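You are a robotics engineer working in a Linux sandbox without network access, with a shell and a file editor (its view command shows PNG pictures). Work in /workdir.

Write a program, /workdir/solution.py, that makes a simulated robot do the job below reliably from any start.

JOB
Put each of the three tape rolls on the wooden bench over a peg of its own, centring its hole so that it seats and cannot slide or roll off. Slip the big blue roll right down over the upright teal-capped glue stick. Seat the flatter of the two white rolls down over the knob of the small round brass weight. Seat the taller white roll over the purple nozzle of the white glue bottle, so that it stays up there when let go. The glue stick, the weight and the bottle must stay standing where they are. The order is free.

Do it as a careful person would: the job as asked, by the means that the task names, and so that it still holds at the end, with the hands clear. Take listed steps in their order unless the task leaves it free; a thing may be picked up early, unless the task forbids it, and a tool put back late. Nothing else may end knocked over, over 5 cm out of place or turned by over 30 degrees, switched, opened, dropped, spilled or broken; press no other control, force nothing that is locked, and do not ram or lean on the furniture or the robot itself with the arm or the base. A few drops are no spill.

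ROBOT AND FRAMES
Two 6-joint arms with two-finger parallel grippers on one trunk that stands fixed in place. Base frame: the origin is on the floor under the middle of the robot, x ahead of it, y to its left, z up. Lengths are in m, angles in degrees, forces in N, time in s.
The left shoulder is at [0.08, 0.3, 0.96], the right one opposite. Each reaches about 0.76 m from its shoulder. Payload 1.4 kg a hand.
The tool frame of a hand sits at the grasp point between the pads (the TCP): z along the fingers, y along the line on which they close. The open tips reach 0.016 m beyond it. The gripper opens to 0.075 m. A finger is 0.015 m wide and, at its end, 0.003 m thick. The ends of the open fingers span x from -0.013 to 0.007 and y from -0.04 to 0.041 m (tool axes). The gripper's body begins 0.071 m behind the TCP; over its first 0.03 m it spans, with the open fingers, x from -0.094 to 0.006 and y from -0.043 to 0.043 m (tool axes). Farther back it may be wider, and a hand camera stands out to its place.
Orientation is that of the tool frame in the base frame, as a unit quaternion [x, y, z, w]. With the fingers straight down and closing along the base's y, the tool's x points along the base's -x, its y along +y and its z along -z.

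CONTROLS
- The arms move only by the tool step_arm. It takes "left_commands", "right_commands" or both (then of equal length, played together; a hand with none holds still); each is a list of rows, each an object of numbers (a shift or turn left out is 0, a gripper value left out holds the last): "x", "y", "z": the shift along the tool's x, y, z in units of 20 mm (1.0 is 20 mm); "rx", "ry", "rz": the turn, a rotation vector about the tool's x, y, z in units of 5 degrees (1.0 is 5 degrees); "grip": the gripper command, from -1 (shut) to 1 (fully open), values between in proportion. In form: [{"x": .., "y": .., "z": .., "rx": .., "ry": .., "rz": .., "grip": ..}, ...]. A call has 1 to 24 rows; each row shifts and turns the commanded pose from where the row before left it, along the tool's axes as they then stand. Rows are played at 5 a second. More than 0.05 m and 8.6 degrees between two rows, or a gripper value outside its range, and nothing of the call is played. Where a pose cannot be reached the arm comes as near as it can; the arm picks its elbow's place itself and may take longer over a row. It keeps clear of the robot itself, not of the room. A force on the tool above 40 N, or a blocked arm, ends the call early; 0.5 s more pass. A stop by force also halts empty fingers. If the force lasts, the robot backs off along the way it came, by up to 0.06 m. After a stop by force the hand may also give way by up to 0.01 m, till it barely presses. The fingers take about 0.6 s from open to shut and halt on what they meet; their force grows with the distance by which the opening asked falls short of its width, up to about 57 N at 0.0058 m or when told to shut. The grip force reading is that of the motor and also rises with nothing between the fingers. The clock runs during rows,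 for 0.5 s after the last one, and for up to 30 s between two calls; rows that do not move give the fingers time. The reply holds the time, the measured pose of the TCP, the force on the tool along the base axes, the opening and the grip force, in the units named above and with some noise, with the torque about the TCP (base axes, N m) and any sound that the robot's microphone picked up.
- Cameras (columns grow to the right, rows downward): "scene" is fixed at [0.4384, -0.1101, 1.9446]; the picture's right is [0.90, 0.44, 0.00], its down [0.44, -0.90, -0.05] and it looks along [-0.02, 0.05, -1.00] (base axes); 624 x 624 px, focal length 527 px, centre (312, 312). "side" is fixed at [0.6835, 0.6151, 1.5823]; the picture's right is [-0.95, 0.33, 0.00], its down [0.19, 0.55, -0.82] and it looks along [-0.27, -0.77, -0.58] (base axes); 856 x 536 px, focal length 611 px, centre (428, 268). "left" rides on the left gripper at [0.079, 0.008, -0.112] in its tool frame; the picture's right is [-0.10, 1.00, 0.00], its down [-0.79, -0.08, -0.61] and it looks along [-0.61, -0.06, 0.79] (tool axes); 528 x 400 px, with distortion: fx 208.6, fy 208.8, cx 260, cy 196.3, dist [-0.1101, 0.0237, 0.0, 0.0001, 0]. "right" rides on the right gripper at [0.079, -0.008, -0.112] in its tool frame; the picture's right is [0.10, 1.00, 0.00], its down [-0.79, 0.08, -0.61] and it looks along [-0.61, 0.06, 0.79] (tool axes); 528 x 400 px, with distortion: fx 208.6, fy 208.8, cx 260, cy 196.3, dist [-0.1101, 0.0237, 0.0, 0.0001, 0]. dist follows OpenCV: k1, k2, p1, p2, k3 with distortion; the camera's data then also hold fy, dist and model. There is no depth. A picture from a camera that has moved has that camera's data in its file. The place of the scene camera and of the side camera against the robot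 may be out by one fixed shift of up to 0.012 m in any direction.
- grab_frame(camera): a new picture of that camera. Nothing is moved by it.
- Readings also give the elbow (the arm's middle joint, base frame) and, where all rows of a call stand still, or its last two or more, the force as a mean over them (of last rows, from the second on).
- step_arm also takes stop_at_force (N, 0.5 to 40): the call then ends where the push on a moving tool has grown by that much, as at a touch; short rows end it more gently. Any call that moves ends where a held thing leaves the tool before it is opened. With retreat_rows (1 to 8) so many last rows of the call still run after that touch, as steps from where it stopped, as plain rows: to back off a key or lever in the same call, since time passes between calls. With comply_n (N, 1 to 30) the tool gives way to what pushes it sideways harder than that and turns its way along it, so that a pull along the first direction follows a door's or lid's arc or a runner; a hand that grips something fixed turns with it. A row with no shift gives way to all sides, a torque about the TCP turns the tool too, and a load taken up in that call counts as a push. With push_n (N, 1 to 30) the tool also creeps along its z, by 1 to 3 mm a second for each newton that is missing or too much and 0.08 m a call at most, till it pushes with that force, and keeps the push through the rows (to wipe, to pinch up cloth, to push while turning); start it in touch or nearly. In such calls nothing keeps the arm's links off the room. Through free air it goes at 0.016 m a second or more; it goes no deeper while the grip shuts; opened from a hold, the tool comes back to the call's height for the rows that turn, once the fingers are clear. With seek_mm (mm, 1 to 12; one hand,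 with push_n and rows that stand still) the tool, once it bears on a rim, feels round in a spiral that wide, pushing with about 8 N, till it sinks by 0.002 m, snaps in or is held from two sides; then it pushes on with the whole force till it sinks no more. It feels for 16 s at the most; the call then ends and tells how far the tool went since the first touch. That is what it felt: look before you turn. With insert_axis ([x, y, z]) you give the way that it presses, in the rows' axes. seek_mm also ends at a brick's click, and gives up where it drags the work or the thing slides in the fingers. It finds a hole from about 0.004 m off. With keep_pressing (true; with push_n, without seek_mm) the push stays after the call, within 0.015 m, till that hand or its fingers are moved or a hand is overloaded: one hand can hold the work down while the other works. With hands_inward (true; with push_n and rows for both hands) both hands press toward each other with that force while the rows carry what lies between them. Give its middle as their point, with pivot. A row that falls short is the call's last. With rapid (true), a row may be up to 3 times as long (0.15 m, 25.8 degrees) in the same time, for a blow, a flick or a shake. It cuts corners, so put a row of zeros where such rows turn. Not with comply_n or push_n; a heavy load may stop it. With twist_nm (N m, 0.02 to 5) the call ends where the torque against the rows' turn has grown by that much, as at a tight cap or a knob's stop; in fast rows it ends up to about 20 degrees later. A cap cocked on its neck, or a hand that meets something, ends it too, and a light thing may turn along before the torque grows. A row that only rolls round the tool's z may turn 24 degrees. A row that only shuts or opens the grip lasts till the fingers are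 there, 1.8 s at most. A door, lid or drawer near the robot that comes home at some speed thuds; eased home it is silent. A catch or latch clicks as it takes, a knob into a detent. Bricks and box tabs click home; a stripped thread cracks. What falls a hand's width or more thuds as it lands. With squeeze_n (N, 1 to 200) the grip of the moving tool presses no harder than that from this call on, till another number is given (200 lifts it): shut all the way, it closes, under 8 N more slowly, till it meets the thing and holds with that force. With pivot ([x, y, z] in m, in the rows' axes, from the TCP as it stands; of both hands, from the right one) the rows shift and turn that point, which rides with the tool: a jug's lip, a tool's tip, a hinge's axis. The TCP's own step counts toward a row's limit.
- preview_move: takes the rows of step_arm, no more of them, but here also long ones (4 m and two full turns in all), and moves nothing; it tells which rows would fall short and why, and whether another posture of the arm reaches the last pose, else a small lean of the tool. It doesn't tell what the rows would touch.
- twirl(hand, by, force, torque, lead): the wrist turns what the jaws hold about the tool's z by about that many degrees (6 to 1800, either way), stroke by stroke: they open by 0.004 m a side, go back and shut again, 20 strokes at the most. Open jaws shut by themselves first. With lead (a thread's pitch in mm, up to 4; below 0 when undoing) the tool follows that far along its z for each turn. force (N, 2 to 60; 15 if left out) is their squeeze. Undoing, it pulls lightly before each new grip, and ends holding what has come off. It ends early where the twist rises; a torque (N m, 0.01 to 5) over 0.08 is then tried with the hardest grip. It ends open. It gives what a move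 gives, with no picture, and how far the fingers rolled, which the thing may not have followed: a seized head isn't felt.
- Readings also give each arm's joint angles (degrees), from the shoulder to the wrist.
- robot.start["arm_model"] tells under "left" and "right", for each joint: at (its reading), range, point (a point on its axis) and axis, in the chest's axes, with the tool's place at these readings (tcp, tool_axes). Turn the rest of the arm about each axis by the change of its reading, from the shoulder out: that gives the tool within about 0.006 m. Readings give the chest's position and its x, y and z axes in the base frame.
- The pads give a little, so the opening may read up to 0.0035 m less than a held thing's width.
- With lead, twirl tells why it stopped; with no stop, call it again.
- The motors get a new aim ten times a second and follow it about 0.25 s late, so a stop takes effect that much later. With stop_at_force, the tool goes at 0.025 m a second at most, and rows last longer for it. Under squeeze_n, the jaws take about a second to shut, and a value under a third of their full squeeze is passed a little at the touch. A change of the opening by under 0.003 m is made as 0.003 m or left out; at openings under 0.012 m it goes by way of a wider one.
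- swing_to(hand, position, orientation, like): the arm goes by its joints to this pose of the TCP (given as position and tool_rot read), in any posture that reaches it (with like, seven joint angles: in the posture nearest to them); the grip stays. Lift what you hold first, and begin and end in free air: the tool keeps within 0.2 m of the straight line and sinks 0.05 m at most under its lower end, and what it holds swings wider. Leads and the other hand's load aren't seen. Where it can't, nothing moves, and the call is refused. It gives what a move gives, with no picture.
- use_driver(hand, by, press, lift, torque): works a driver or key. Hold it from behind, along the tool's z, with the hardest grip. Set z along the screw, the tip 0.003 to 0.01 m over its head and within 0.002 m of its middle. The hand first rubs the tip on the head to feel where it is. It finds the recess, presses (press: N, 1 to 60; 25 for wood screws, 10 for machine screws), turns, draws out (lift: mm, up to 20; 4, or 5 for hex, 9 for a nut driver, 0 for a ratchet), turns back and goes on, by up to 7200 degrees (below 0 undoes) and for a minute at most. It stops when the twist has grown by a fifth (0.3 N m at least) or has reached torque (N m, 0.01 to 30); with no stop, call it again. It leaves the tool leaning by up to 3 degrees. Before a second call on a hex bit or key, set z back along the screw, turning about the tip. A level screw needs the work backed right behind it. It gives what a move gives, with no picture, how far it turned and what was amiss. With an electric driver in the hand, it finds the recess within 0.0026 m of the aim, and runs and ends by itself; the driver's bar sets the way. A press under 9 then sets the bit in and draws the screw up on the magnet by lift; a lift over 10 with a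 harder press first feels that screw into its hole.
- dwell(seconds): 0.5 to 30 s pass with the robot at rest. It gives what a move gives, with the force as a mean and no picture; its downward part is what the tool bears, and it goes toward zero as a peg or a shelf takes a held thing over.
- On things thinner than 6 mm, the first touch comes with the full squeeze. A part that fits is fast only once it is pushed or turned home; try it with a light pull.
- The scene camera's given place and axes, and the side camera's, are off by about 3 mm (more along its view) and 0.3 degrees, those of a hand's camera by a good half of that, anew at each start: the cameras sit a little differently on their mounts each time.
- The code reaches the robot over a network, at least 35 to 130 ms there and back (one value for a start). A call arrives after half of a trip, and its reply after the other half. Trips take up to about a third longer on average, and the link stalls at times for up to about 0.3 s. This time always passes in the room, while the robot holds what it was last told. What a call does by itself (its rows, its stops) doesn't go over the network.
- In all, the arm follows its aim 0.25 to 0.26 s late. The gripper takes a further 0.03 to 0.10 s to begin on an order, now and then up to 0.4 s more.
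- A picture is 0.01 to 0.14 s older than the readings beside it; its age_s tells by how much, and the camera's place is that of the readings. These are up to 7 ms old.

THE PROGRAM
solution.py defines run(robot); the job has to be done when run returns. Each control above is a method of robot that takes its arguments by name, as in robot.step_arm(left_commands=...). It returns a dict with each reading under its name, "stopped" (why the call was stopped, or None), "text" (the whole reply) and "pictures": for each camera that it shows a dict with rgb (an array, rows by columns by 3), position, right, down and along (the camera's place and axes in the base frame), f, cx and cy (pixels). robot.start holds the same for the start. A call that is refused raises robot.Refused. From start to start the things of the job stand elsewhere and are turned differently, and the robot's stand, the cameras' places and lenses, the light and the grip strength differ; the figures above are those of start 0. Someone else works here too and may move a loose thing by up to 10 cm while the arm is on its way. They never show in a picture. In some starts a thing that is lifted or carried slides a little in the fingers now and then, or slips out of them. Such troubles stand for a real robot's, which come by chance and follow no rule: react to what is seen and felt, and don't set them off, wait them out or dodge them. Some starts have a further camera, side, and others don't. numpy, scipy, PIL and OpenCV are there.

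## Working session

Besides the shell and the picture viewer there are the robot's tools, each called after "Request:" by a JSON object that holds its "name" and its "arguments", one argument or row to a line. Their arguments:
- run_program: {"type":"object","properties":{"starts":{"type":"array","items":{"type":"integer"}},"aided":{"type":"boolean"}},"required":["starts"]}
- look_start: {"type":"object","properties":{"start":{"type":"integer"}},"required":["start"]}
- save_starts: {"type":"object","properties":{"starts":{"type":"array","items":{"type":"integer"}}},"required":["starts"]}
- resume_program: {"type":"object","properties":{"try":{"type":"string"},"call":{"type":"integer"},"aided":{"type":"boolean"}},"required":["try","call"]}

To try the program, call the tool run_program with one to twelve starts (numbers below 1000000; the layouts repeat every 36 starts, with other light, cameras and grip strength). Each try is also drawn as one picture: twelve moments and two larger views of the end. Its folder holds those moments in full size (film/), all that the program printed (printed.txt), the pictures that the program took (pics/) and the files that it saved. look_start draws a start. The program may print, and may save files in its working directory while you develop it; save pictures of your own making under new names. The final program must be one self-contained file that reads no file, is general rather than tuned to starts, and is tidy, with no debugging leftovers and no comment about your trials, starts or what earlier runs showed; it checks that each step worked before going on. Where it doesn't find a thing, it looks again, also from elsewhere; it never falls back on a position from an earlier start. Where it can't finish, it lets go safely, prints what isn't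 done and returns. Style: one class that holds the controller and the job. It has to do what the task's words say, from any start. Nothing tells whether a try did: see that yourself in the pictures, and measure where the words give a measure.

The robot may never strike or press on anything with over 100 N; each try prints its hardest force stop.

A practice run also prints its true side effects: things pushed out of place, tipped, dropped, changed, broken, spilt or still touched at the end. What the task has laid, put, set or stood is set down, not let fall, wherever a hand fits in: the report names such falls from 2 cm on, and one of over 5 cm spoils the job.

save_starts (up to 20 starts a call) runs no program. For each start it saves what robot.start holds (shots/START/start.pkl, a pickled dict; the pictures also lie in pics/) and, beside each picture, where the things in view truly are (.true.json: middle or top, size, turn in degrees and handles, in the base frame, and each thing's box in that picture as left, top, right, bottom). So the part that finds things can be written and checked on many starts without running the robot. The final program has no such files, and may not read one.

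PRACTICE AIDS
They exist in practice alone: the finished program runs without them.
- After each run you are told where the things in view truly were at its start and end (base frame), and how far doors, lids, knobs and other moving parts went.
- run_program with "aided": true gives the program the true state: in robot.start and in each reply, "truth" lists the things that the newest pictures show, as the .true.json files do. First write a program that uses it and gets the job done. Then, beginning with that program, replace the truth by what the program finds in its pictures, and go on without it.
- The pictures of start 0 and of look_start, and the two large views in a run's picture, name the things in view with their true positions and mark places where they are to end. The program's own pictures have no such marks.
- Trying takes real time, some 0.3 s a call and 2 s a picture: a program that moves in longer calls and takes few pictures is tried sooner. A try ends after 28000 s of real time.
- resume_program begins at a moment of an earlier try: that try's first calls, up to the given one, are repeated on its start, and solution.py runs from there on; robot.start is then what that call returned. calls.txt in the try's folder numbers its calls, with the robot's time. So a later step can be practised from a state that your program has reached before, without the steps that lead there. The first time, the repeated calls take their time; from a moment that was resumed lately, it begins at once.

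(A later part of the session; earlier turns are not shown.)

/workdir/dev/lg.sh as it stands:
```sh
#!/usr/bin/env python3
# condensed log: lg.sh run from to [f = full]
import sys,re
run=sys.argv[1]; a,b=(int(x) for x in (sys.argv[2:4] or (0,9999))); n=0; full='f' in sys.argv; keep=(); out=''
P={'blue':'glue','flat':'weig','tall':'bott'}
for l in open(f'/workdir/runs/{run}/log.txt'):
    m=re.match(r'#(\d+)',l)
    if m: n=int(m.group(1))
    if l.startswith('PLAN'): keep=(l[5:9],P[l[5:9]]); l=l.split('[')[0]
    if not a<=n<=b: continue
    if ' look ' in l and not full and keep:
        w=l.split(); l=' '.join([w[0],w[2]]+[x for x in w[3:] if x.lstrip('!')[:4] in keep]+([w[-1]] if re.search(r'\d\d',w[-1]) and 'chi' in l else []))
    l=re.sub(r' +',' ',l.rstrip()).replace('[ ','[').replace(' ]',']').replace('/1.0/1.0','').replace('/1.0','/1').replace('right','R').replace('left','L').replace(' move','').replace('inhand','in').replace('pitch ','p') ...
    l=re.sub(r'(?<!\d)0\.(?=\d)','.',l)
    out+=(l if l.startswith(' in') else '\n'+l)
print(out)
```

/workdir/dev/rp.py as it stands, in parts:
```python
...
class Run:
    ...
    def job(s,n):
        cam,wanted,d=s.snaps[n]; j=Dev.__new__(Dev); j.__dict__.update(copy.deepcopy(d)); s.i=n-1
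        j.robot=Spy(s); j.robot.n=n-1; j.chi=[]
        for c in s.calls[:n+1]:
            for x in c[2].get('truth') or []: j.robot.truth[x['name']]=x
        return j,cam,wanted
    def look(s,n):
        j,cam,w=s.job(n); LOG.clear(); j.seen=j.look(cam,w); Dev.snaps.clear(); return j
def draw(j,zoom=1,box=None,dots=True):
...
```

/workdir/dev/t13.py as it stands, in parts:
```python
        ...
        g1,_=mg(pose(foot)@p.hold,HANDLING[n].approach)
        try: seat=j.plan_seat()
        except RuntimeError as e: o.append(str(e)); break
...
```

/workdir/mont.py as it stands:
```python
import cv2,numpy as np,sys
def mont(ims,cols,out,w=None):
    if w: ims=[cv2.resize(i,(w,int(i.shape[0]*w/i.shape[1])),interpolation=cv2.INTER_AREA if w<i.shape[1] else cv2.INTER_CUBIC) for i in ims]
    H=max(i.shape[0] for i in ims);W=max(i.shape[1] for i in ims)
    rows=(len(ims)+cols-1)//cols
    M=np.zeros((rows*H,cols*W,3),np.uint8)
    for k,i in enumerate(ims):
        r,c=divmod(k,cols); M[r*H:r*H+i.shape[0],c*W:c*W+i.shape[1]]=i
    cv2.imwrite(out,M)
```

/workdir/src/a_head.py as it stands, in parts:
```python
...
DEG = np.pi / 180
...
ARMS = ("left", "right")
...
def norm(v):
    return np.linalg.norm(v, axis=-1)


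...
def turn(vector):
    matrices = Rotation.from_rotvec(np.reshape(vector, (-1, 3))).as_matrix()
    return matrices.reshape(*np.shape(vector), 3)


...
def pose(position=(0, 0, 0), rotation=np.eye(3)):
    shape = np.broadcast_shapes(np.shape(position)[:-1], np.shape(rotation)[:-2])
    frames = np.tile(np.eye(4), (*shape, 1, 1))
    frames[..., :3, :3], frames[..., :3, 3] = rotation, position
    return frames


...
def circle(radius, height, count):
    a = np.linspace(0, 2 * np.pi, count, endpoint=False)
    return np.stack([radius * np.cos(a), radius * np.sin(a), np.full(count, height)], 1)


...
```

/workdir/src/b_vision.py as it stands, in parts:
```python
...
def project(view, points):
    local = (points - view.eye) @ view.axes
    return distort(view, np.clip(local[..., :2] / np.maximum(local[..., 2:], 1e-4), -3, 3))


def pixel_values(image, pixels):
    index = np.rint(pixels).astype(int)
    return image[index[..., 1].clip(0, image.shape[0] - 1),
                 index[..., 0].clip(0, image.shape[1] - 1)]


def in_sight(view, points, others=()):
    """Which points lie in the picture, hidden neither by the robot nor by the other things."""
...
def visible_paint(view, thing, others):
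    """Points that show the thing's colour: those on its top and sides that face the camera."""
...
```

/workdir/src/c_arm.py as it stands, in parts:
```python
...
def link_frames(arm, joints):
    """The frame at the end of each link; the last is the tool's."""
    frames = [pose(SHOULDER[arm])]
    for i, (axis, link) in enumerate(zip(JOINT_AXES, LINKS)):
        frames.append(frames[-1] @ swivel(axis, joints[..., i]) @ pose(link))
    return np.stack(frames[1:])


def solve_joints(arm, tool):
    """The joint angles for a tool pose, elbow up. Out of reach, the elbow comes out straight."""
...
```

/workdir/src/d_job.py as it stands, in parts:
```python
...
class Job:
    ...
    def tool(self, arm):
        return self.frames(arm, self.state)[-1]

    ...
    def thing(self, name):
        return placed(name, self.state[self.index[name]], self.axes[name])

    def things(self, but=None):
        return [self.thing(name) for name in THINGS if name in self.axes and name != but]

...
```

```bash
cd /workdir && sed -i 's/try: seat=j.plan_seat()/try: j.plan_seat(); seat=pose(-j.thing(PEG_OF[n]).foot)@j.over_seat(j.load.lowest)/; s/g%s\/%s'"'"'%(/g%s\/%s d%.0f'"'"'%(/; s/g1,g2))/g1,g2,j.load.lowest*1e3))/; s/replace('"' o0'"','"''"')/replace('"' o0'"','"''"').replace('"' d0'"','"''"')/' dev/t13.py && (python3 dev/t13.py $(seq 0 17) > /tmp/a.txt & python3 dev/t13.py $(seq 18 35) > /tmp/b.txt; wait; cat /tmp/a.txt /tmp/b.txt)
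```

```text
0 f R c14 p36 e50 g37/28 | b R c11 p51 l3 o5 e63 g32/5 | t R c5 p42 e67 g53/39 10s
1 f R c14 p30 e68 g46/28 | b L c11 p48 l3 o5 e98 g18/6 | t R c7 p57 l3 e49 g16/39 14s
2 b L c11 p48 l3 o5 e101 g18/6 | f R c14 p33 e49 g31/28 | t R c6 p48 e84 g18/39 11s
3 f R c18 p48 e37 g22/10 | b R c11 p51 l3 o5 e63 g11/6 | t R c5 p42 e65 g35/39 11s
4 f L c16 p33 e36 g44/15 | b L c12 p48 l3 o10 e100 g16/9 | t R c5 p48 e59 g39/30 12s
5 b L c11 p51 l3 o5 e58 g38/5 | t R c6 p48 e57 g18/39 | f R c15 p45 e54 g32/28 17s
6 f R c14 p39 e43 g33/28 | b R c17 p51 l3 o10 e49 g20/5 | t R c5 p45 e66 g27/39 10s
7 t R c6 p57 e54 g50/31 | f R c15 p42 e41 g31/14 | b L c10 p51 l3 o5 e80 g21/5 12s
8 f R c89 p63 l5 e11 g22/-6 d12 | t R c8 p78 e43 g23/39 | NONE [('blue roll', np.float64(282.76751317262045))] 30s
9 t R c7 p51 l3 e49 g11/32 | b L c11 p51 l3 o5 e65 g10/5 | f R c15 p45 e41 g24/28 13s
10 b L c14 p45 l3 o15 e75 g32/11 | f L c14 p36 e45 g43/23 | t R c7 p51 l3 e49 g11/32 13s
11 b L c12 p48 l3 o10 e60 g18/10 | t R c6 p54 e51 g25/31 | f R c15 p45 e43 g23/28 20s
12 b L c11 p48 l3 o5 e81 g17/6 | f R c15 p45 e46 g24/13 | t R c7 p63 e51 g12/31 9s
13 b L c11 p42 l3 o5 e90 g34/6 | f R c14 p36 e48 g26/28 | t R c5 p45 e63 g43/39 10s
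14 b L c11 p48 l3 o5 e79 g18/6 | f R c14 p27 e59 g31/28 | t R c5 p45 e64 g27/39 10s
15 b L c14 p51 l3 o15 e60 g10/5 | t R c6 p48 e61 g18/39 | f R c19 p51 e45 g26/13 16s
16 b L c11 p48 l3 o5 e64 g17/6 | f R c14 p33 e57 g35/26 | t R c5 p48 e58 g19/30 8s
17 f R c14 p36 e52 g38/28 | b L c11 p51 l3 o5 e57 g10/5 | t R c7 p51 e45 g10/39 10s
18 b L c11 p48 l3 o5 e86 g18/6 | f R c14 p39 e46 g35/28 | t R c7 p60 e48 g41/39 9s
19 b L c11 p48 l3 o5 e78 g18/7 | f L c21 p48 l3 e30 g15/8 | t R c6 p48 e45 g18/39 17s
20 f R c14 p36 e45 g44/28 | b L c11 p42 l3 o5 e107 g32/6 | t R c5 p42 e69 g53/39 16s
21 b L c11 p42 l3 o5 e77 g34/6 | f L c14 p27 e67 g42/20 | t L c6 p54 e55 g23/39 18s
22 f R c16 p54 e29 g43/17 | b L c11 p48 l3 o5 e86 g19/6 | t R c6 p48 e53 g19/39 10s
23 f R c16 p54 e37 g29/15 | b L c13 p51 l3 o10 e57 g10/5 | t R c5 p45 e63 g27/39 15s
24 f L c16 p54 e37 g43/14 | b L c11 p48 l3 o5 e102 g18/6 | t R c6 p51 e52 g27/39 14s
25 b L c11 p42 l3 o5 e84 g34/6 | f L c14 p30 e53 g31/28 | t R c6 p48 e60 g19/30 13s
26 b L c11 p51 l3 o5 e57 g31/5 | t R c5 p48 e59 g19/30 | f R c15 p45 e42 g24/28 15s
27 f R c15 p45 e45 g24/19 | b L c11 p48 l3 o10 e71 g18/11 | t R c7 p51 l3 e50 g11/32 11s
28 b L c11 p42 l3 o5 e94 g34/6 | f R c14 p27 e73 g37/28 | t R c7 p51 l3 e50 g11/39 11s
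29 b L c11 p51 l3 o5 e59 g33/5 | f R c15 p45 e41 g24/25 | t R c5 p45 e63 g27/39 20s
30 b L c12 p51 l3 o5 e56 g27/5 | f R c14 p39 e51 g32/28 | t R c7 p69 e48 g32/39 17s
31 b R c10 p57 l3 o5 e92 g24/12 | f R c14 p27 e65 g28/28 | t R c5 p39 e67 g34/39 12s
32 b L c11 p42 l3 o5 e82 g34/6 | f L c15 p42 e47 g31/22 | t R c5 p42 e66 g34/39 10s
33 b L c11 p51 l3 o5 e67 g52/5 | f L c14 p36 e47 g46/28 | t R c5 p45 e60 g27/39 10s
34 b L c11 p51 l3 o5 e78 g31/5 | f L c15 p48 e39 g28/26 | t R c6 p54 e52 g16/31 8s
35 b L c12 p48 l3 o10 e64 g18/9 | f R c14 p39 e43 g40/28 | t R c5 p45 e63 g36/39 16s
```

Request:
{"name": "run_program", "arguments": {
  "starts": [1,3,4,5,6,7,9,10],
  "aided": true
}}

```text
start 1: the program ran to its end; ended at 178 s after 91 calls; force stops 0; side effects: none; picture: runs/010_start1/film.png
truly, at the start (base frame, m): masking tape middle [0.584, 0.168, 0.892], turned -74.0 degrees; glue stick middle [0.503, 0.063, 0.928], turned 82.0 degrees; narrow tape roll middle [0.43, 0.001, 0.886], turned 130.0 degrees; brass paper weight middle [0.5, -0.088, 0.902], turned -64.0 degrees; medium tape roll middle [0.482, -0.198, 0.892], turned -46.0 degrees; glue bottle middle [0.659, -0.162, 0.967], turned -142.0 degrees; light pad middle [0.61, 0.51, 0.888], turned -90.0 degrees; right press bench drawer middle [0.608, 0.133, 0.741], slid to 0.0 (shut 0.0, open 0.385)
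truly, at the end (base frame, m): masking tape middle [0.507, 0.061, 0.892], turned -83.0 degrees; glue stick middle [0.503, 0.063, 0.928], turned 82.0 degrees; narrow tape roll middle [0.5, -0.088, 0.907], turned 117.0 degrees; brass paper weight middle [0.5, -0.088, 0.902], turned -64.0 degrees; medium tape roll middle [0.661, -0.16, 1.042], turned -47.0 degrees; glue bottle middle [0.659, -0.162, 0.967], turned -142.0 degrees; light pad middle [0.61, 0.51, 0.888], turned -90.0 degrees
truly, parts that move: right press bench drawer slides from 0 (shut) to 385 (open) mm: 0 at the start, 0 to 0 on the way, 0 at the end; screw press platen slides from 0 (shut) to 60 (open) mm: 0 at the start, 0 to 0 on the way, 0 at the end; screw press bar turns from 0 (shut) to 200 (open) degrees: 0 at the start, 0 to 0 on the way, 0 at the end
calls 91 pics 31 t 177.7 real 225

start 3: the program ran to its end; ended at 190 s after 97 calls; force stops 0; side effects: none; picture: runs/010_start3/film.png
truly, at the start (base frame, m): masking tape middle [0.507, 0.066, 0.892], turned -65.0 degrees; glue stick middle [0.623, -0.053, 0.928], turned 76.0 degrees; narrow tape roll middle [0.417, -0.116, 0.886], turned -8.0 degrees; brass paper weight middle [0.678, -0.137, 0.902], turned 133.0 degrees; medium tape roll middle [0.529, -0.27, 0.892], turned -42.0 degrees; glue bottle middle [0.503, -0.138, 0.967], turned -113.0 degrees; light pad middle [0.61, 0.46, 0.888], turned -90.0 degrees; light pad key middle [0.52, 0.612, 0.897], slid to -0.0 (shut 0.0, open 0.002); right press bench drawer middle [0.608, 0.083, 0.741], slid to 0.0 (shut 0.0, open 0.385)
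truly, at the end (base frame, m): masking tape middle [0.619, -0.05, 0.892], turned -80.0 degrees; glue stick middle [0.623, -0.053, 0.928], turned 76.0 degrees; narrow tape roll middle [0.679, -0.137, 0.907], turned -11.0 degrees; brass paper weight middle [0.678, -0.137, 0.902], turned 133.0 degrees; medium tape roll middle [0.503, -0.136, 1.042], turned -26.0 degrees; glue bottle middle [0.503, -0.138, 0.967], turned -113.0 degrees; light pad middle [0.61, 0.46, 0.888], turned -90.0 degrees; light pad key middle [0.52, 0.612, 0.897], slid to -0.0 (shut 0.0, open 0.002)
truly, parts that move: light pad key slides from 0 (shut) to 2 (open) mm: -0 at the start, -0 to -0 on the way, -0 at the end; right press bench drawer slides from 0 (shut) to 385 (open) mm: 0 at the start, 0 to 0 on the way, 0 at the end; screw press platen slides from 0 (shut) to 60 (open) mm: 0 at the start, 0 to 0 on the way, 0 at the end; screw press bar turns from 0 (shut) to 200 (open) degrees: 0 at the start, 0 to 0 on the way, 0 at the end
calls 97 pics 34 t 188.9 real 240

start 4: the program ran to its end; ended at 187 s after 94 calls; force stops 0; side effects: none; picture: runs/010_start4/film.png
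truly, at the start (base frame, m): masking tape middle [0.601, 0.214, 0.892], turned 174.0 degrees; glue stick middle [0.512, 0.085, 0.928], turned -43.0 degrees; narrow tape roll middle [0.467, -0.041, 0.886], turned 60.0 degrees; brass paper weight middle [0.59, 0.099, 0.902], turned 58.0 degrees; medium tape roll middle [0.458, -0.283, 0.892], turned 30.0 degrees; glue bottle middle [0.562, -0.146, 0.967], turned -149.0 degrees; light pad middle [0.61, 0.51, 0.888], turned -90.0 degrees; right press bench drawer middle [0.608, 0.133, 0.741], slid to 0.0 (shut 0.0, open 0.385); light pad key middle [0.52, 0.662, 0.897], slid to -0.0 (shut 0.0, open 0.002)
truly, at the end (base frame, m): masking tape middle [0.501, 0.087, 0.892], turned 159.0 degrees; glue stick middle [0.512, 0.085, 0.928], turned -43.0 degrees; narrow tape roll middle [0.59, 0.099, 0.907], turned 99.0 degrees; brass paper weight middle [0.59, 0.099, 0.902], turned 58.0 degrees; medium tape roll middle [0.561, -0.145, 1.042], turned 44.0 degrees; glue bottle middle [0.562, -0.146, 0.967], turned -149.0 degrees; light pad middle [0.61, 0.51, 0.888], turned -90.0 degrees
truly, parts that move: right press bench drawer slides from 0 (shut) to 385 (open) mm: 0 at the start, 0 to 0 on the way, 0 at the end; light pad key slides from 0 (shut) to 2 (open) mm: -0 at the start, -0 to -0 on the way, -0 at the end; screw press platen slides from 0 (shut) to 60 (open) mm: 0 at the start, 0 to 0 on the way, 0 at the end; screw press bar turns from 0 (shut) to 200 (open) degrees: 0 at the start, 0 to 0 on the way, 0 at the end
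calls 94 pics 33 t 185.8 real 236

start 5: the program ran to its end; ended at 327 s after 154 calls; force stops 0; side effects: glue stick tipped; glue stick was pushed out of place; picture: runs/010_start5/film.png
truly, at the start (base frame, m): masking tape middle [0.547, 0.221, 0.892], turned -162.0 degrees; glue stick middle [0.65, 0.07, 0.928], turned 71.0 degrees; narrow tape roll middle [0.534, 0.043, 0.886], turned 154.0 degrees; brass paper weight middle [0.599, -0.046, 0.902], turned 81.0 degrees; medium tape roll middle [0.574, -0.13, 0.892], turned 15.0 degrees; glue bottle middle [0.589, -0.266, 0.967], turned 70.0 degrees; light pad middle [0.71, 0.51, 0.888], turned -90.0 degrees; right press bench drawer middle [0.708, 0.133, 0.741], slid to 0.0 (shut 0.0, open 0.385); light pad key middle [0.62, 0.662, 0.897], slid to -0.0 (shut 0.0, open 0.002)
truly, at the end (base frame, m): masking tape middle [0.602, 0.089, 0.892], turned 165.0 degrees; glue stick middle [0.671, -0.054, 0.892], turned -122.0 degrees; narrow tape roll middle [0.601, -0.046, 0.907], turned 144.0 degrees; brass paper weight middle [0.599, -0.046, 0.902], turned 81.0 degrees; medium tape roll middle [0.592, -0.266, 1.042], turned -5.0 degrees; glue bottle middle [0.589, -0.266, 0.967], turned 70.0 degrees
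truly, parts that move: right press bench drawer slides from 0 (shut) to 385 (open) mm: 0 at the start, 0 to 0 on the way, 0 at the end; light pad key slides from 0 (shut) to 2 (open) mm: -0 at the start, -0 to -0 on the way, -0 at the end; screw press platen slides from 0 (shut) to 60 (open) mm: 0 at the start, 0 to 0 on the way, 0 at the end; screw press bar turns from 0 (shut) to 200 (open) degrees: 0 at the start, 0 to 0 on the way, 0 at the end
Setback: the blue roll has left the fingers.
  at call 21 seat
Not done: the blue roll is not on the glue stick.
calls 154 pics 68 t 327.1 real 392

start 6: the program ran to its end; ended at 175 s after 90 calls; force stops 0; side effects: none; picture: runs/010_start6/film.png
truly, at the start (base frame, m): masking tape middle [0.462, 0.076, 0.892], turned 55.0 degrees; glue stick middle [0.645, -0.026, 0.928], turned 3.0 degrees; narrow tape roll middle [0.49, -0.06, 0.886], turned -84.0 degrees; brass paper weight middle [0.616, -0.102, 0.902], turned 1.0 degrees; medium tape roll middle [0.506, -0.172, 0.892], turned -27.0 degrees; glue bottle middle [0.545, -0.323, 0.967], turned 68.0 degrees; light pad middle [0.61, 0.46, 0.888], turned -90.0 degrees; light pad key middle [0.52, 0.612, 0.897], slid to -0.0 (shut 0.0, open 0.002); right press bench drawer middle [0.608, 0.083, 0.741], slid to 0.0 (shut 0.0, open 0.385)
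truly, at the end (base frame, m): masking tape middle [0.641, -0.006, 0.892], turned 62.0 degrees; glue stick middle [0.643, -0.024, 0.928], turned 2.0 degrees; narrow tape roll middle [0.617, -0.101, 0.907], turned -93.0 degrees; brass paper weight middle [0.616, -0.102, 0.902], turned 1.0 degrees; medium tape roll middle [0.547, -0.322, 1.042], turned -46.0 degrees; glue bottle middle [0.545, -0.323, 0.967], turned 68.0 degrees; light pad middle [0.61, 0.46, 0.888], turned -90.0 degrees; light pad key middle [0.52, 0.612, 0.897], slid to -0.0 (shut 0.0, open 0.002)
truly, parts that move: light pad key slides from 0 (shut) to 2 (open) mm: -0 at the start, -0 to -0 on the way, -0 at the end; right press bench drawer slides from 0 (shut) to 385 (open) mm: 0 at the start, 0 to 0 on the way, 0 at the end; screw press platen slides from 0 (shut) to 60 (open) mm: 0 at the start, 0 to 0 on the way, 0 at the end; screw press bar turns from 0 (shut) to 200 (open) degrees: 0 at the start, 0 to 0 on the way, 0 at the end
calls 90 pics 34 t 174.0 real 230

start 7: the program ran to its end; ended at 178 s after 95 calls; force stops 0; side effects: none; picture: runs/010_start7/film.png
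truly, at the start (base frame, m): masking tape middle [0.478, 0.219, 0.892], turned -54.0 degrees; glue stick middle [0.528, 0.035, 0.928], turned 61.0 degrees; narrow tape roll middle [0.499, -0.033, 0.886], turned -40.0 degrees; brass paper weight middle [0.646, -0.15, 0.902], turned -130.0 degrees; medium tape roll middle [0.408, -0.113, 0.892], turned 140.0 degrees; glue bottle middle [0.645, -0.252, 0.967], turned 26.0 degrees; light pad middle [0.61, 0.51, 0.888], turned -90.0 degrees; right press bench drawer middle [0.608, 0.133, 0.741], slid to 0.0 (shut 0.0, open 0.385); light pad key middle [0.52, 0.662, 0.897], slid to -0.0 (shut 0.0, open 0.002)
truly, at the end (base frame, m): masking tape middle [0.532, 0.028, 0.892], turned -90.0 degrees; glue stick middle [0.528, 0.035, 0.928], turned 61.0 degrees; narrow tape roll middle [0.647, -0.149, 0.907], turned -67.0 degrees; brass paper weight middle [0.646, -0.15, 0.902], turned -130.0 degrees; medium tape roll middle [0.649, -0.252, 1.042], turned 117.0 degrees; glue bottle middle [0.645, -0.252, 0.967], turned 26.0 degrees; light pad middle [0.61, 0.51, 0.888], turned -90.0 degrees
truly, parts that move: right press bench drawer slides from 0 (shut) to 385 (open) mm: 0 at the start, 0 to 0 on the way, 0 at the end; light pad key slides from 0 (shut) to 2 (open) mm: -0 at the start, -0 to -0 on the way, -0 at the end; screw press platen slides from 0 (shut) to 60 (open) mm: 0 at the start, 0 to 0 on the way, 0 at the end; screw press bar turns from 0 (shut) to 200 (open) degrees: 0 at the start, 0 to 0 on the way, 0 at the end
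calls 95 pics 37 t 176.6 real 235

start 9: the program ran to its end; ended at 227 s after 111 calls; force stops 0; side effects: none; picture: runs/010_start9/film.png
truly, at the start (base frame, m): masking tape middle [0.501, 0.121, 0.892], turned 109.0 degrees; glue stick middle [0.627, 0.06, 0.928], turned -100.0 degrees; narrow tape roll middle [0.507, -0.013, 0.886], turned -32.0 degrees; brass paper weight middle [0.646, -0.091, 0.902], turned -5.0 degrees; medium tape roll middle [0.607, -0.184, 0.892], turned 79.0 degrees; glue bottle middle [0.643, -0.28, 0.967], turned 26.0 degrees; light pad middle [0.61, 0.51, 0.888], turned -90.0 degrees; right press bench drawer middle [0.608, 0.133, 0.741], slid to 0.0 (shut 0.0, open 0.385)
truly, at the end (base frame, m): masking tape middle [0.623, 0.054, 0.892], turned 91.0 degrees; glue stick middle [0.627, 0.06, 0.928], turned -100.0 degrees; narrow tape roll middle [0.647, -0.091, 0.907], turned -45.0 degrees; brass paper weight middle [0.646, -0.091, 0.902], turned -5.0 degrees; medium tape roll middle [0.607, -0.184, 0.892], turned 79.0 degrees; glue bottle middle [0.643, -0.28, 0.967], turned 26.0 degrees; light pad middle [0.61, 0.51, 0.888], turned -90.0 degrees
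truly, parts that move: right press bench drawer slides from 0 (shut) to 385 (open) mm: 0 at the start, 0 to 0 on the way, 0 at the end; screw press platen slides from 0 (shut) to 60 (open) mm: 0 at the start, 0 to 0 on the way, 0 at the end; screw press bar turns from 0 (shut) to 200 (open) degrees: 0 at the start, 0 to 0 on the way, 0 at the end
Setback: the tall roll is no longer where it was.
  at call 72 pick
Setback: the tall roll is no longer where it was.
  at call 80 pick
Setback: the tall roll is no longer where it was.
  at call 89 pick
Setback: the tall roll is no longer where it was.
  at call 98 pick
Setback: the tall roll is no longer where it was.
  at call 107 pick
Not done: the tall roll is not on the bottle.
calls 111 pics 42 t 226.5 real 257

start 10: the program ran to its end; ended at 210 s after 97 calls; force stops 0; side effects: none; picture: runs/010_start10/film.png
truly, at the start (base frame, m): masking tape middle [0.4, 0.175, 0.892], turned 5.0 degrees; glue stick middle [0.612, 0.131, 0.928], turned -40.0 degrees; narrow tape roll middle [0.469, 0.036, 0.886], turned -147.0 degrees; brass paper weight middle [0.553, 0.008, 0.902], turned 107.0 degrees; medium tape roll middle [0.503, -0.142, 0.892], turned 109.0 degrees; glue bottle middle [0.599, -0.075, 0.967], turned 20.0 degrees; right press bench drawer middle [0.558, 0.183, 0.741], slid to 0.0 (shut 0.0, open 0.385); light pad middle [0.56, 0.56, 0.888], turned -90.0 degrees; silicone release board middle [0.75, 0.255, 0.88], turned 0.0 degrees
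truly, at the end (base frame, m): masking tape middle [0.595, 0.133, 0.893], turned 1.0 degrees; glue stick middle [0.612, 0.131, 0.928], turned -40.0 degrees; narrow tape roll middle [0.553, 0.007, 0.907], turned -145.0 degrees; brass paper weight middle [0.553, 0.008, 0.902], turned 107.0 degrees; medium tape roll middle [0.503, -0.142, 0.892], turned 109.0 degrees; glue bottle middle [0.599, -0.075, 0.967], turned 20.0 degrees; light pad middle [0.56, 0.56, 0.888], turned -90.0 degrees
truly, parts that move: right press bench drawer slides from 0 (shut) to 385 (open) mm: 0 at the start, 0 to 0 on the way, 0 at the end; screw press platen slides from 0 (shut) to 60 (open) mm: 0 at the start, 0 to 0 on the way, 0 at the end; screw press bar turns from 0 (shut) to 200 (open) degrees: 0 at the start, 0 to 0 on the way, 0 at the end
Setback: the tall roll is no longer where it was.
  at call 70 pick
Setback: the tall roll is no longer where it was.
  at call 76 pick
Setback: the tall roll is no longer where it was.
  at call 82 pick
Setback: the tall roll is no longer where it was.
  at call 88 pick
Setback: the tall roll is no longer where it was.
  at call 94 pick
Not done: the tall roll is not on the bottle.
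calls 97 pics 34 t 209.7 real 254
```

```bash
cd /workdir && dev/lg.sh 010_start5 9 23; python3 - <<'EOF'
import sys; sys.path+=['/workdir/dev']
from rp import *
r=Run('010_start5')
for n in range(15,23):
    fn,k,c=r.calls[n]
    if fn=='step_arm':
        t={x['name']:x for x in c['truth']}
        print(n,len(k['left_commands']),c['t'],c['left_position'],c['left_gripper_width'],c['left_gripper_force'],c['stopped'],t.get('masking tape',{}).get('centre'),t.get('masking tape',{}).get('tilt'),[(a,b) for a,b in c.items() if 'sound' in a or 'heard' in a])
print([l for l in r.calls[21][2]['text'].split('\n') if not l.startswith(('left_','right_','chest'))])
EOF
ls runs/010_start5/film; dev/lg.sh 010_start6 36 62; dev/lg.sh 010_start9 66 72; dev/lg.sh 010_start10 66 70
```

```text
#9 grip L {'grip': .1200000000000001} .0418
#10 L 18 [297. -50.4 -102.9] off [-.7 1.3 -1.2]
#11 L blue:.86/1/.9 glue:.95/.9/.9
#12 L 5 [-1.5 -5.3 -37.5] off [-2.1 -.9 -2.4]
#13 L blue:.83 !glue:.96/.0/.5
#14 L 3 [1.9 1. -21.9] off [.6 -.5 .3]
#15 L blue:.77/1/.9 !glue:.93/.0/.3
#16 L 2 [-.4 1. -10.5] off [.5 .3 .2]
#17 grip L {'grip': -1.0} .02
#18 L 5 [0. 0. 35.] off [-3.1 0. -6.1]
#19 L glue:.97/1/.7 blue:.12/.6/.8 in [14.9 47.1 12.7] p50.8 s-.4 t1.1 rel [-107. 152.8 28.7] err [-4.7 .7 .5] [-2.9 0. .7]
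STEP seat
#20 scene glue:.96/.8/1
FAILED seat
STEP lift
#22 L 6 [0. 0. 40.] off [2.7 1.1 3.7]
STEP park
16 5 51.3 [0.5395, 0.1719, 0.9112] 0.0418 0.1 None [0.547, 0.221, 0.892] 0 []
17 2 53.2 [0.5395, 0.1716, 0.9111] 0.02 24.8 None [0.548, 0.221, 0.893] 0 []
18 8 55.4 [0.5363, 0.1725, 0.9398] 0.02 24.8 None [0.545, 0.222, 0.921] 1 []
21 18 60.4 [0.5682, 0.0623, 1.0625] 0.0 0.1 stopped in row 9 (left hand): the held thing left the tool; the commanded pose is now the measured one [0.594, 0.086, 0.899] 7 []
22 9 62.7 [0.5709, 0.0623, 1.1062] 0.0 0.1 None [0.594, 0.085, 0.899] 7 []
['t: 60.4', "left joints allow a turn about the tool's z of: [120.0, -110.0]", 'stopped in row 9 (left hand): the held thing left the tool; the commanded pose is now the measured one']
00_0s.png
01_13s.png
02_49s.png
03_63s.png
04_83s.png
05_101s.png
06_141s.png
07_162s.png
08_198s.png
09_237s.png
10_291s.png
11_327s.png

#36 L 17 [265.8 -75.7 -109.9] off [1.4 -.1 -2.1]
#37 L blue:.87 glue:.91/.8/.8 3,0,0,1,19,1
#38 L 5 [-.8 -4.3 -34.5] off [-1.5 .4 -1.8]
#39 L blue:.87 !glue:1.00/.0/.2
#40 L 3 [1.7 -.5 -23.3] off [.5 1.7 -.5]
#41 L blue:1.00
#42 L 2 [-.9 -1. -9.7] off [-.5 .6 -.2]
#43 grip L {'grip': -1.0} .0202
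#44 L 5 [0. 0. 35.] off [-4.4 .6 -4.7]
#45 L blue:.98/1/.8 in [14.1 -44.9 11.5] p56.8 s.3 t.8 rel [-186. 107.9 29.9] err [7.4 1.7 -.3] [6.3 2.9 .7]
STEP seat
#46 scene glue:.92/.9/1
#47 L 15 [199.7 3.1 91.9] off [-16.4 .3 -67.3]
#48 L glue:.96/.9/.5 blue:.97/1/.8 in [14.7 -45.3 11.2] p56.6 s.4 t10.1 rel [-16.5 19.3 51.6] err [8.6 1.1 -1.8] [9.2 .8 -.3]
#49 L 8 [13. 3.9 54.8] off [-.1 -.5 -3.8]
#50 L 1 [.5 -.4 3.8] off [-.3 .1 -.2]
#51 L glue:.93/.9/.9 blue:.99/1/.8 1,5,18 in [14.1 -45.9 10.8] p56.4 s.3 t.3 rel [-.6 12.9 111.5] err [9.5 .8 .1] [8.2 .9 .6]
#52 L 8 [-.5 2.2 -24.5] off [-1.3 1.1 -3.5]
#53 L 6 [1.8 -2.1 -40.3] off [-1.9 -0. -.2]
#54 L 4 [2.1 -.4 -24.8] off [-0. 1.3 .2]
#55 L 2 [.1 -1.4 -9.9] off [.6 -1.4 2.6]
#56 L 1 [-.5 1.4 -4.1] off [-.3 1.3 -1.1]
#57 grip L {'grip': -.28} .027
#58 L 13 [0. 0. 113.5] off [3. -.6 9.8]
#59 L blue:.90/1/.3 glue:.98/1/.7 0,5,1,11,5
STEP park
#61 L 26 [-391.6 268.3 49.8] off [.7 .2 1.5]
#62 scene glue:.95/.9/1 blue:.92 1,5,0,43,0,3

#66 scene flat:.80/1/.9 !weig:.55/1/.4
#67 sflat:.80/1/.7 weig:.82/.9/.7
PLAN tall roll R cost 7.1 p51 heading 2 .1s
STEP pick
#68 grip R {'grip': .8666666666666669} .07
#69 R 21 [351.3 36.5 -104.4] off [.3 -1.7 -3.9]
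#70 R tall:.76/.6/1
#71 R 5 [-.7 2.6 -36.7] off [-1.7 .3 -1.5]
#72 R !tall:.90/.1/1 !bott:.79/.3/.4
FAILED pick
STEP lift

#66 L 23 [-293.6 278.5 105.9] off [-.4 -.8 3.2]
#67 scene flat:.89/1/.9 weig:.66/.9/.4 1,0,60,0,0,1,0
PLAN tall roll R cost 6.9 p51 heading 20 .2s
STEP pick
#68 grip R {'grip': .8666666666666669} .07
#69 R 17 [272.4 68.7 -101.] off [-.5 -0. -2.8]
#70 R !tall:.74/.3/1 bott:.88/.9/1
FAILED pick
STEP lift
```

```bash
cd /workdir && python3 - <<'EOF'
import sys; sys.path+=['/workdir/dev']
from rp import *
ims=[]
for run,ns in (('010_start9',(72,)),('010_start10',(70,)),('010_start5',(19,))):
    r=Run(run)
    for n in ns: ims.append(draw(r.look(n)))
mont(ims,3,'/workdir/v/a.png',528)
EOF
```

```text
(no output)
```

View /workdir/v/a.png

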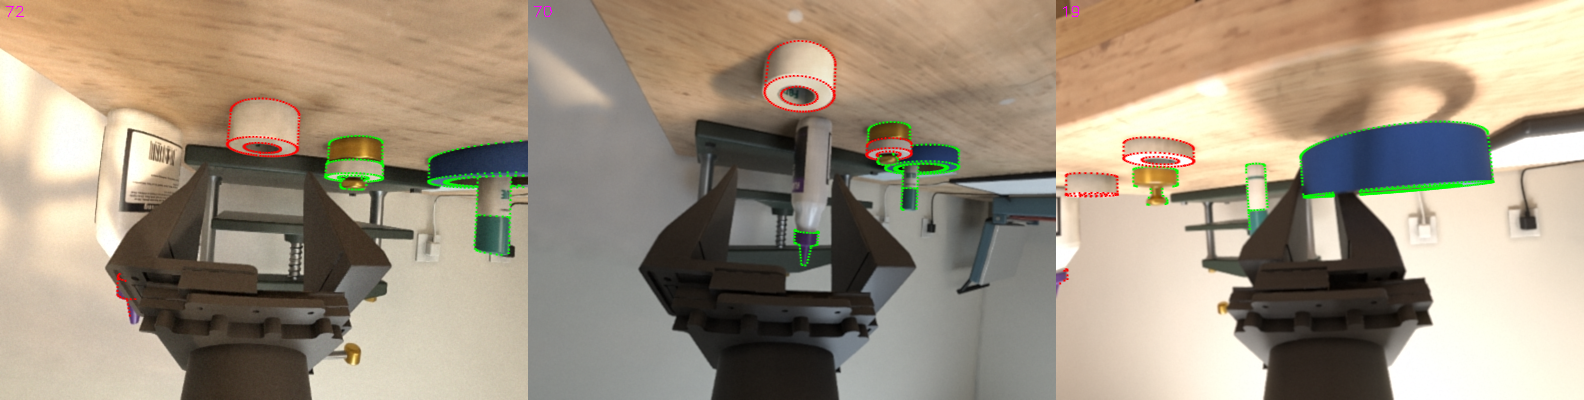

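```bash
cd /workdir && python3 - <<'EOF'
import sys; sys.path+=['/workdir/dev']
from rp import *
r=Run('010_start6')
for n in (44,47,49):
    c=r.calls[n][2]; print(n,[l for l in c['text'].split('\n') if not l.startswith(('right_','chest','left_tool','left_ft','left_elb','left_grip'))])
for m in r.moves:
    if 44<=m[0]<=50: print(m[0],'q',m[5]/DEG,'want',m[4]/DEG,'lag',(m[6]-m[5])/DEG)
m=[m for m in r.moves if m[0]==47][0]; C=link_frames('left',m[3])[-1]
for row in r.calls[47][1]['left_commands']:
    C=C@pose(np.array([row[k] for k in 'xyz'])*.02,turn(np.array([row[k] for k in ('rx','ry','rz')])*5*DEG)); print(C[:3,3]*1e3,solve_joints('left',C)/DEG)
import glob
for d in sorted(glob.glob('runs/010*')):
    r=Run(d[5:])
    for m in r.moves:
        e=norm((link_frames(m[1],m[5])[-1]-link_frames(m[1],m[4])[-1])[:3,3])
        if e>.009: print(d[-7:],m[0],'%.0f'%(e*1e3),m[7],end='; ')
EOF
```

```text
44 ['t: 96.1', 'left_position: [0.4753, 0.1222, 0.9287]', 'left_wrist_force: [0.9, -0.6, -1.0]', 'left_joint angles: [24.8, 8.1, 0.0, 124.4, -8.0, 95.8, 5.8]', "left joints allow a turn about the tool's z of: [120.0, -110.0]"]
47 ['t: 102.0', 'left_position: [0.6367, 0.0369, 0.9561]', 'left_wrist_force: [7.5, -4.4, -0.8]', 'left_joint angles: [28.1, 62.6, 0.0, 24.6, 47.8, 107.4, 14.0]', "left joints allow a turn about the tool's z of: [130.0, -100.0]"]
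49 ['t: 105.2', 'left_position: [0.6497, 0.0338, 1.0077]', 'left_wrist_force: [-6.5, 3.8, -4.2]', 'left_joint angles: [27.8, 54.7, 0.0, 33.7, 37.2, 107.3, 13.7]', "left joints allow a turn about the tool's z of: [130.0, -100.0]"]
44 q [-24.7   8.1 110.6   5.8  -5.7  -5.8] want [-24.7   8.1 110.2   4.9  -5.4  -5.9] lag [-0.  -0.1 -0.6 -0.7  0.1 -0.2]
47 q [-28.1  63.2   9.7  62.3 -17.4 -14. ] want [-28.1  63.1   0.   61.9 -17.3 -13.9] lag [ 0.  -0.3 -0.7 -0.8 -0.1  0.1]
49 q [-27.8  55.   19.3  51.3 -17.4 -13.6] want [-27.7  54.   20.7  50.2 -17.1 -13.7] lag [ 0.1 -1.2  0.7 -1.8  0.1 -0.3]
50 q [-27.8  54.   20.6  50.3 -17.  -13.7] want [-27.8  54.1  20.4  50.3 -17.1 -13.7] lag [ 0.1 -0.8  0.1 -1.4 -0.  -0.2]
[479.6 119.4 935.9] [-24.8   7.9 110.    5.1  -5.7  -6. ]
[483.2 117.3 936.3] [-25.2   9.1 107.8   7.1  -7.   -6.6]
[492.7 111.1 949.7] [-26.   10.1 103.3  10.7  -8.8  -7.8]
[505.6 102.6 967.9] [-26.9  11.9  96.7  15.5 -11.3  -9.5]
[519.6  93.3 987.6] [-27.8  14.4  89.   20.9 -13.9 -11.4]
[ 532.5   84.9 1005.8] [-28.6  17.2  81.3  26.1 -16.3 -13. ]
[ 541.9   78.7 1019. ] [-29.1  19.5  75.1  30.1 -18.  -14.3]
[ 545.6   76.3 1024.2] [-29.3  20.5  72.6  31.7 -18.6 -14.7]
[ 553.3   77.4 1024.3] [-28.8  22.   70.6  32.3 -18.6 -14.7]
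[ 568.8   70.7 1024.3] [-28.6  25.9  65.   33.9 -18.6 -14.7]
[ 589.3   59.  1024.1] [-28.4  31.7  56.3  36.8 -17.7 -14.7]
[ 612.2   48.5 1024.2] [-28.2  38.7  45.1  40.9 -17.5 -14.7]
[ 633.2   39.7 1024.2] [-28.   46.6  31.5  46.5 -17.4 -13.8]
[ 648.4   32.8 1024. ] [-27.9  55.2  15.7  53.7 -17.3 -13.7]
[644.1  35.2 990. ] [-27.9  58.4  14.3  56.9 -17.3 -13.7]
[640.   37.7 955.9] [-27.9  63.7   9.   61.9 -17.2 -13.7]
[640.   37.7 955.9] [-27.9  63.7   9.   61.9 -17.2 -13.7]
[640.   37.7 955.9] [-27.9  63.7   9.   61.9 -17.2 -13.7]
[640.5  35.4 965.4] [-28.1  62.9   9.   61.5 -17.5 -13.9]
_start1 47 10 blue roll; _start1 67 10 None; start10 58 12 flat roll; _start3 53 13 blue roll; _start4 64 10 None; _start5 61 10 flat roll; _start5 71 12 flat roll; _start6 47 69 blue roll; _start6 58 10 None; _start9 33 11 None; _start9 58 11 flat roll; 
```

```bash
cd /workdir && cat > dev/t15.py <<'EOF'
import sys; sys.path+=['/workdir/dev']
from rp import *
for d in sorted(glob.glob('/workdir/runs/010*')):
    r=Run(os.path.basename(d)); o=[]
    for n,(cam,w,snap) in r.snaps.items():
        if cam not in ARMS or snap['load'] or n>80: continue
        j,_,_=r.job(n)
        for name in ('flat roll','tall roll'):
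            if name in j.axes and name not in j.released and norm(j.thing(name).foot-j.tool(cam)[:3,3])<.11:
                j=r.look(n); v=j.view; t=j.thing(name); k=[200,165,135]/j.wood[cam]
                c=pixel_values(v.rgb,project(v,visible_paint(v,t,[])))*k+4
                P=circle(.04,0,40)+t.foot; P=P[in_sight(v,P,j.things())]; b=pixel_values(v.rgb,project(v,P))*k+4
                o.append('%s%.0f/%.0f/%.0f'%(name[0],*np.percentile(c[:,2]/c[:,0]*100,[30]),np.median(b[:,2]/b[:,0])*100,np.median(c[:,1])))
    print(d[-7:],' '.join(o))
EOF
python3 dev/t15.py
```

```text
_start1 f84/67/152 f83/64/137 f82/65/130 t88/64/169 t88/64/139 t88/68/134
start10 f83/62/139 f82/62/143 f77/61/112 t71/56/246 t70/57/236
_start3 f82/64/195 f79/63/192 f77/64/198 t79/64/189 t79/61/216 t78/60/205
_start4 f81/63/136 f81/62/125 f81/61/104 t83/66/183 t81/65/144 t81/66/152
_start5 f86/69/164 f84/66/155 f80/68/133
_start6 f80/63/201 f79/62/186 f77/62/168 t81/64/207 t79/63/192 t79/62/197
_start7 t81/64/167 t79/65/154 t73/66/90 f81/64/154 f79/63/148 f76/63/116
_start9 f74/65/177 f73/66/155 f78/63/168 f75/60/156 f71/60/135 t72/61/200 t70/57/188 t72/61/182 t70/57/164
```

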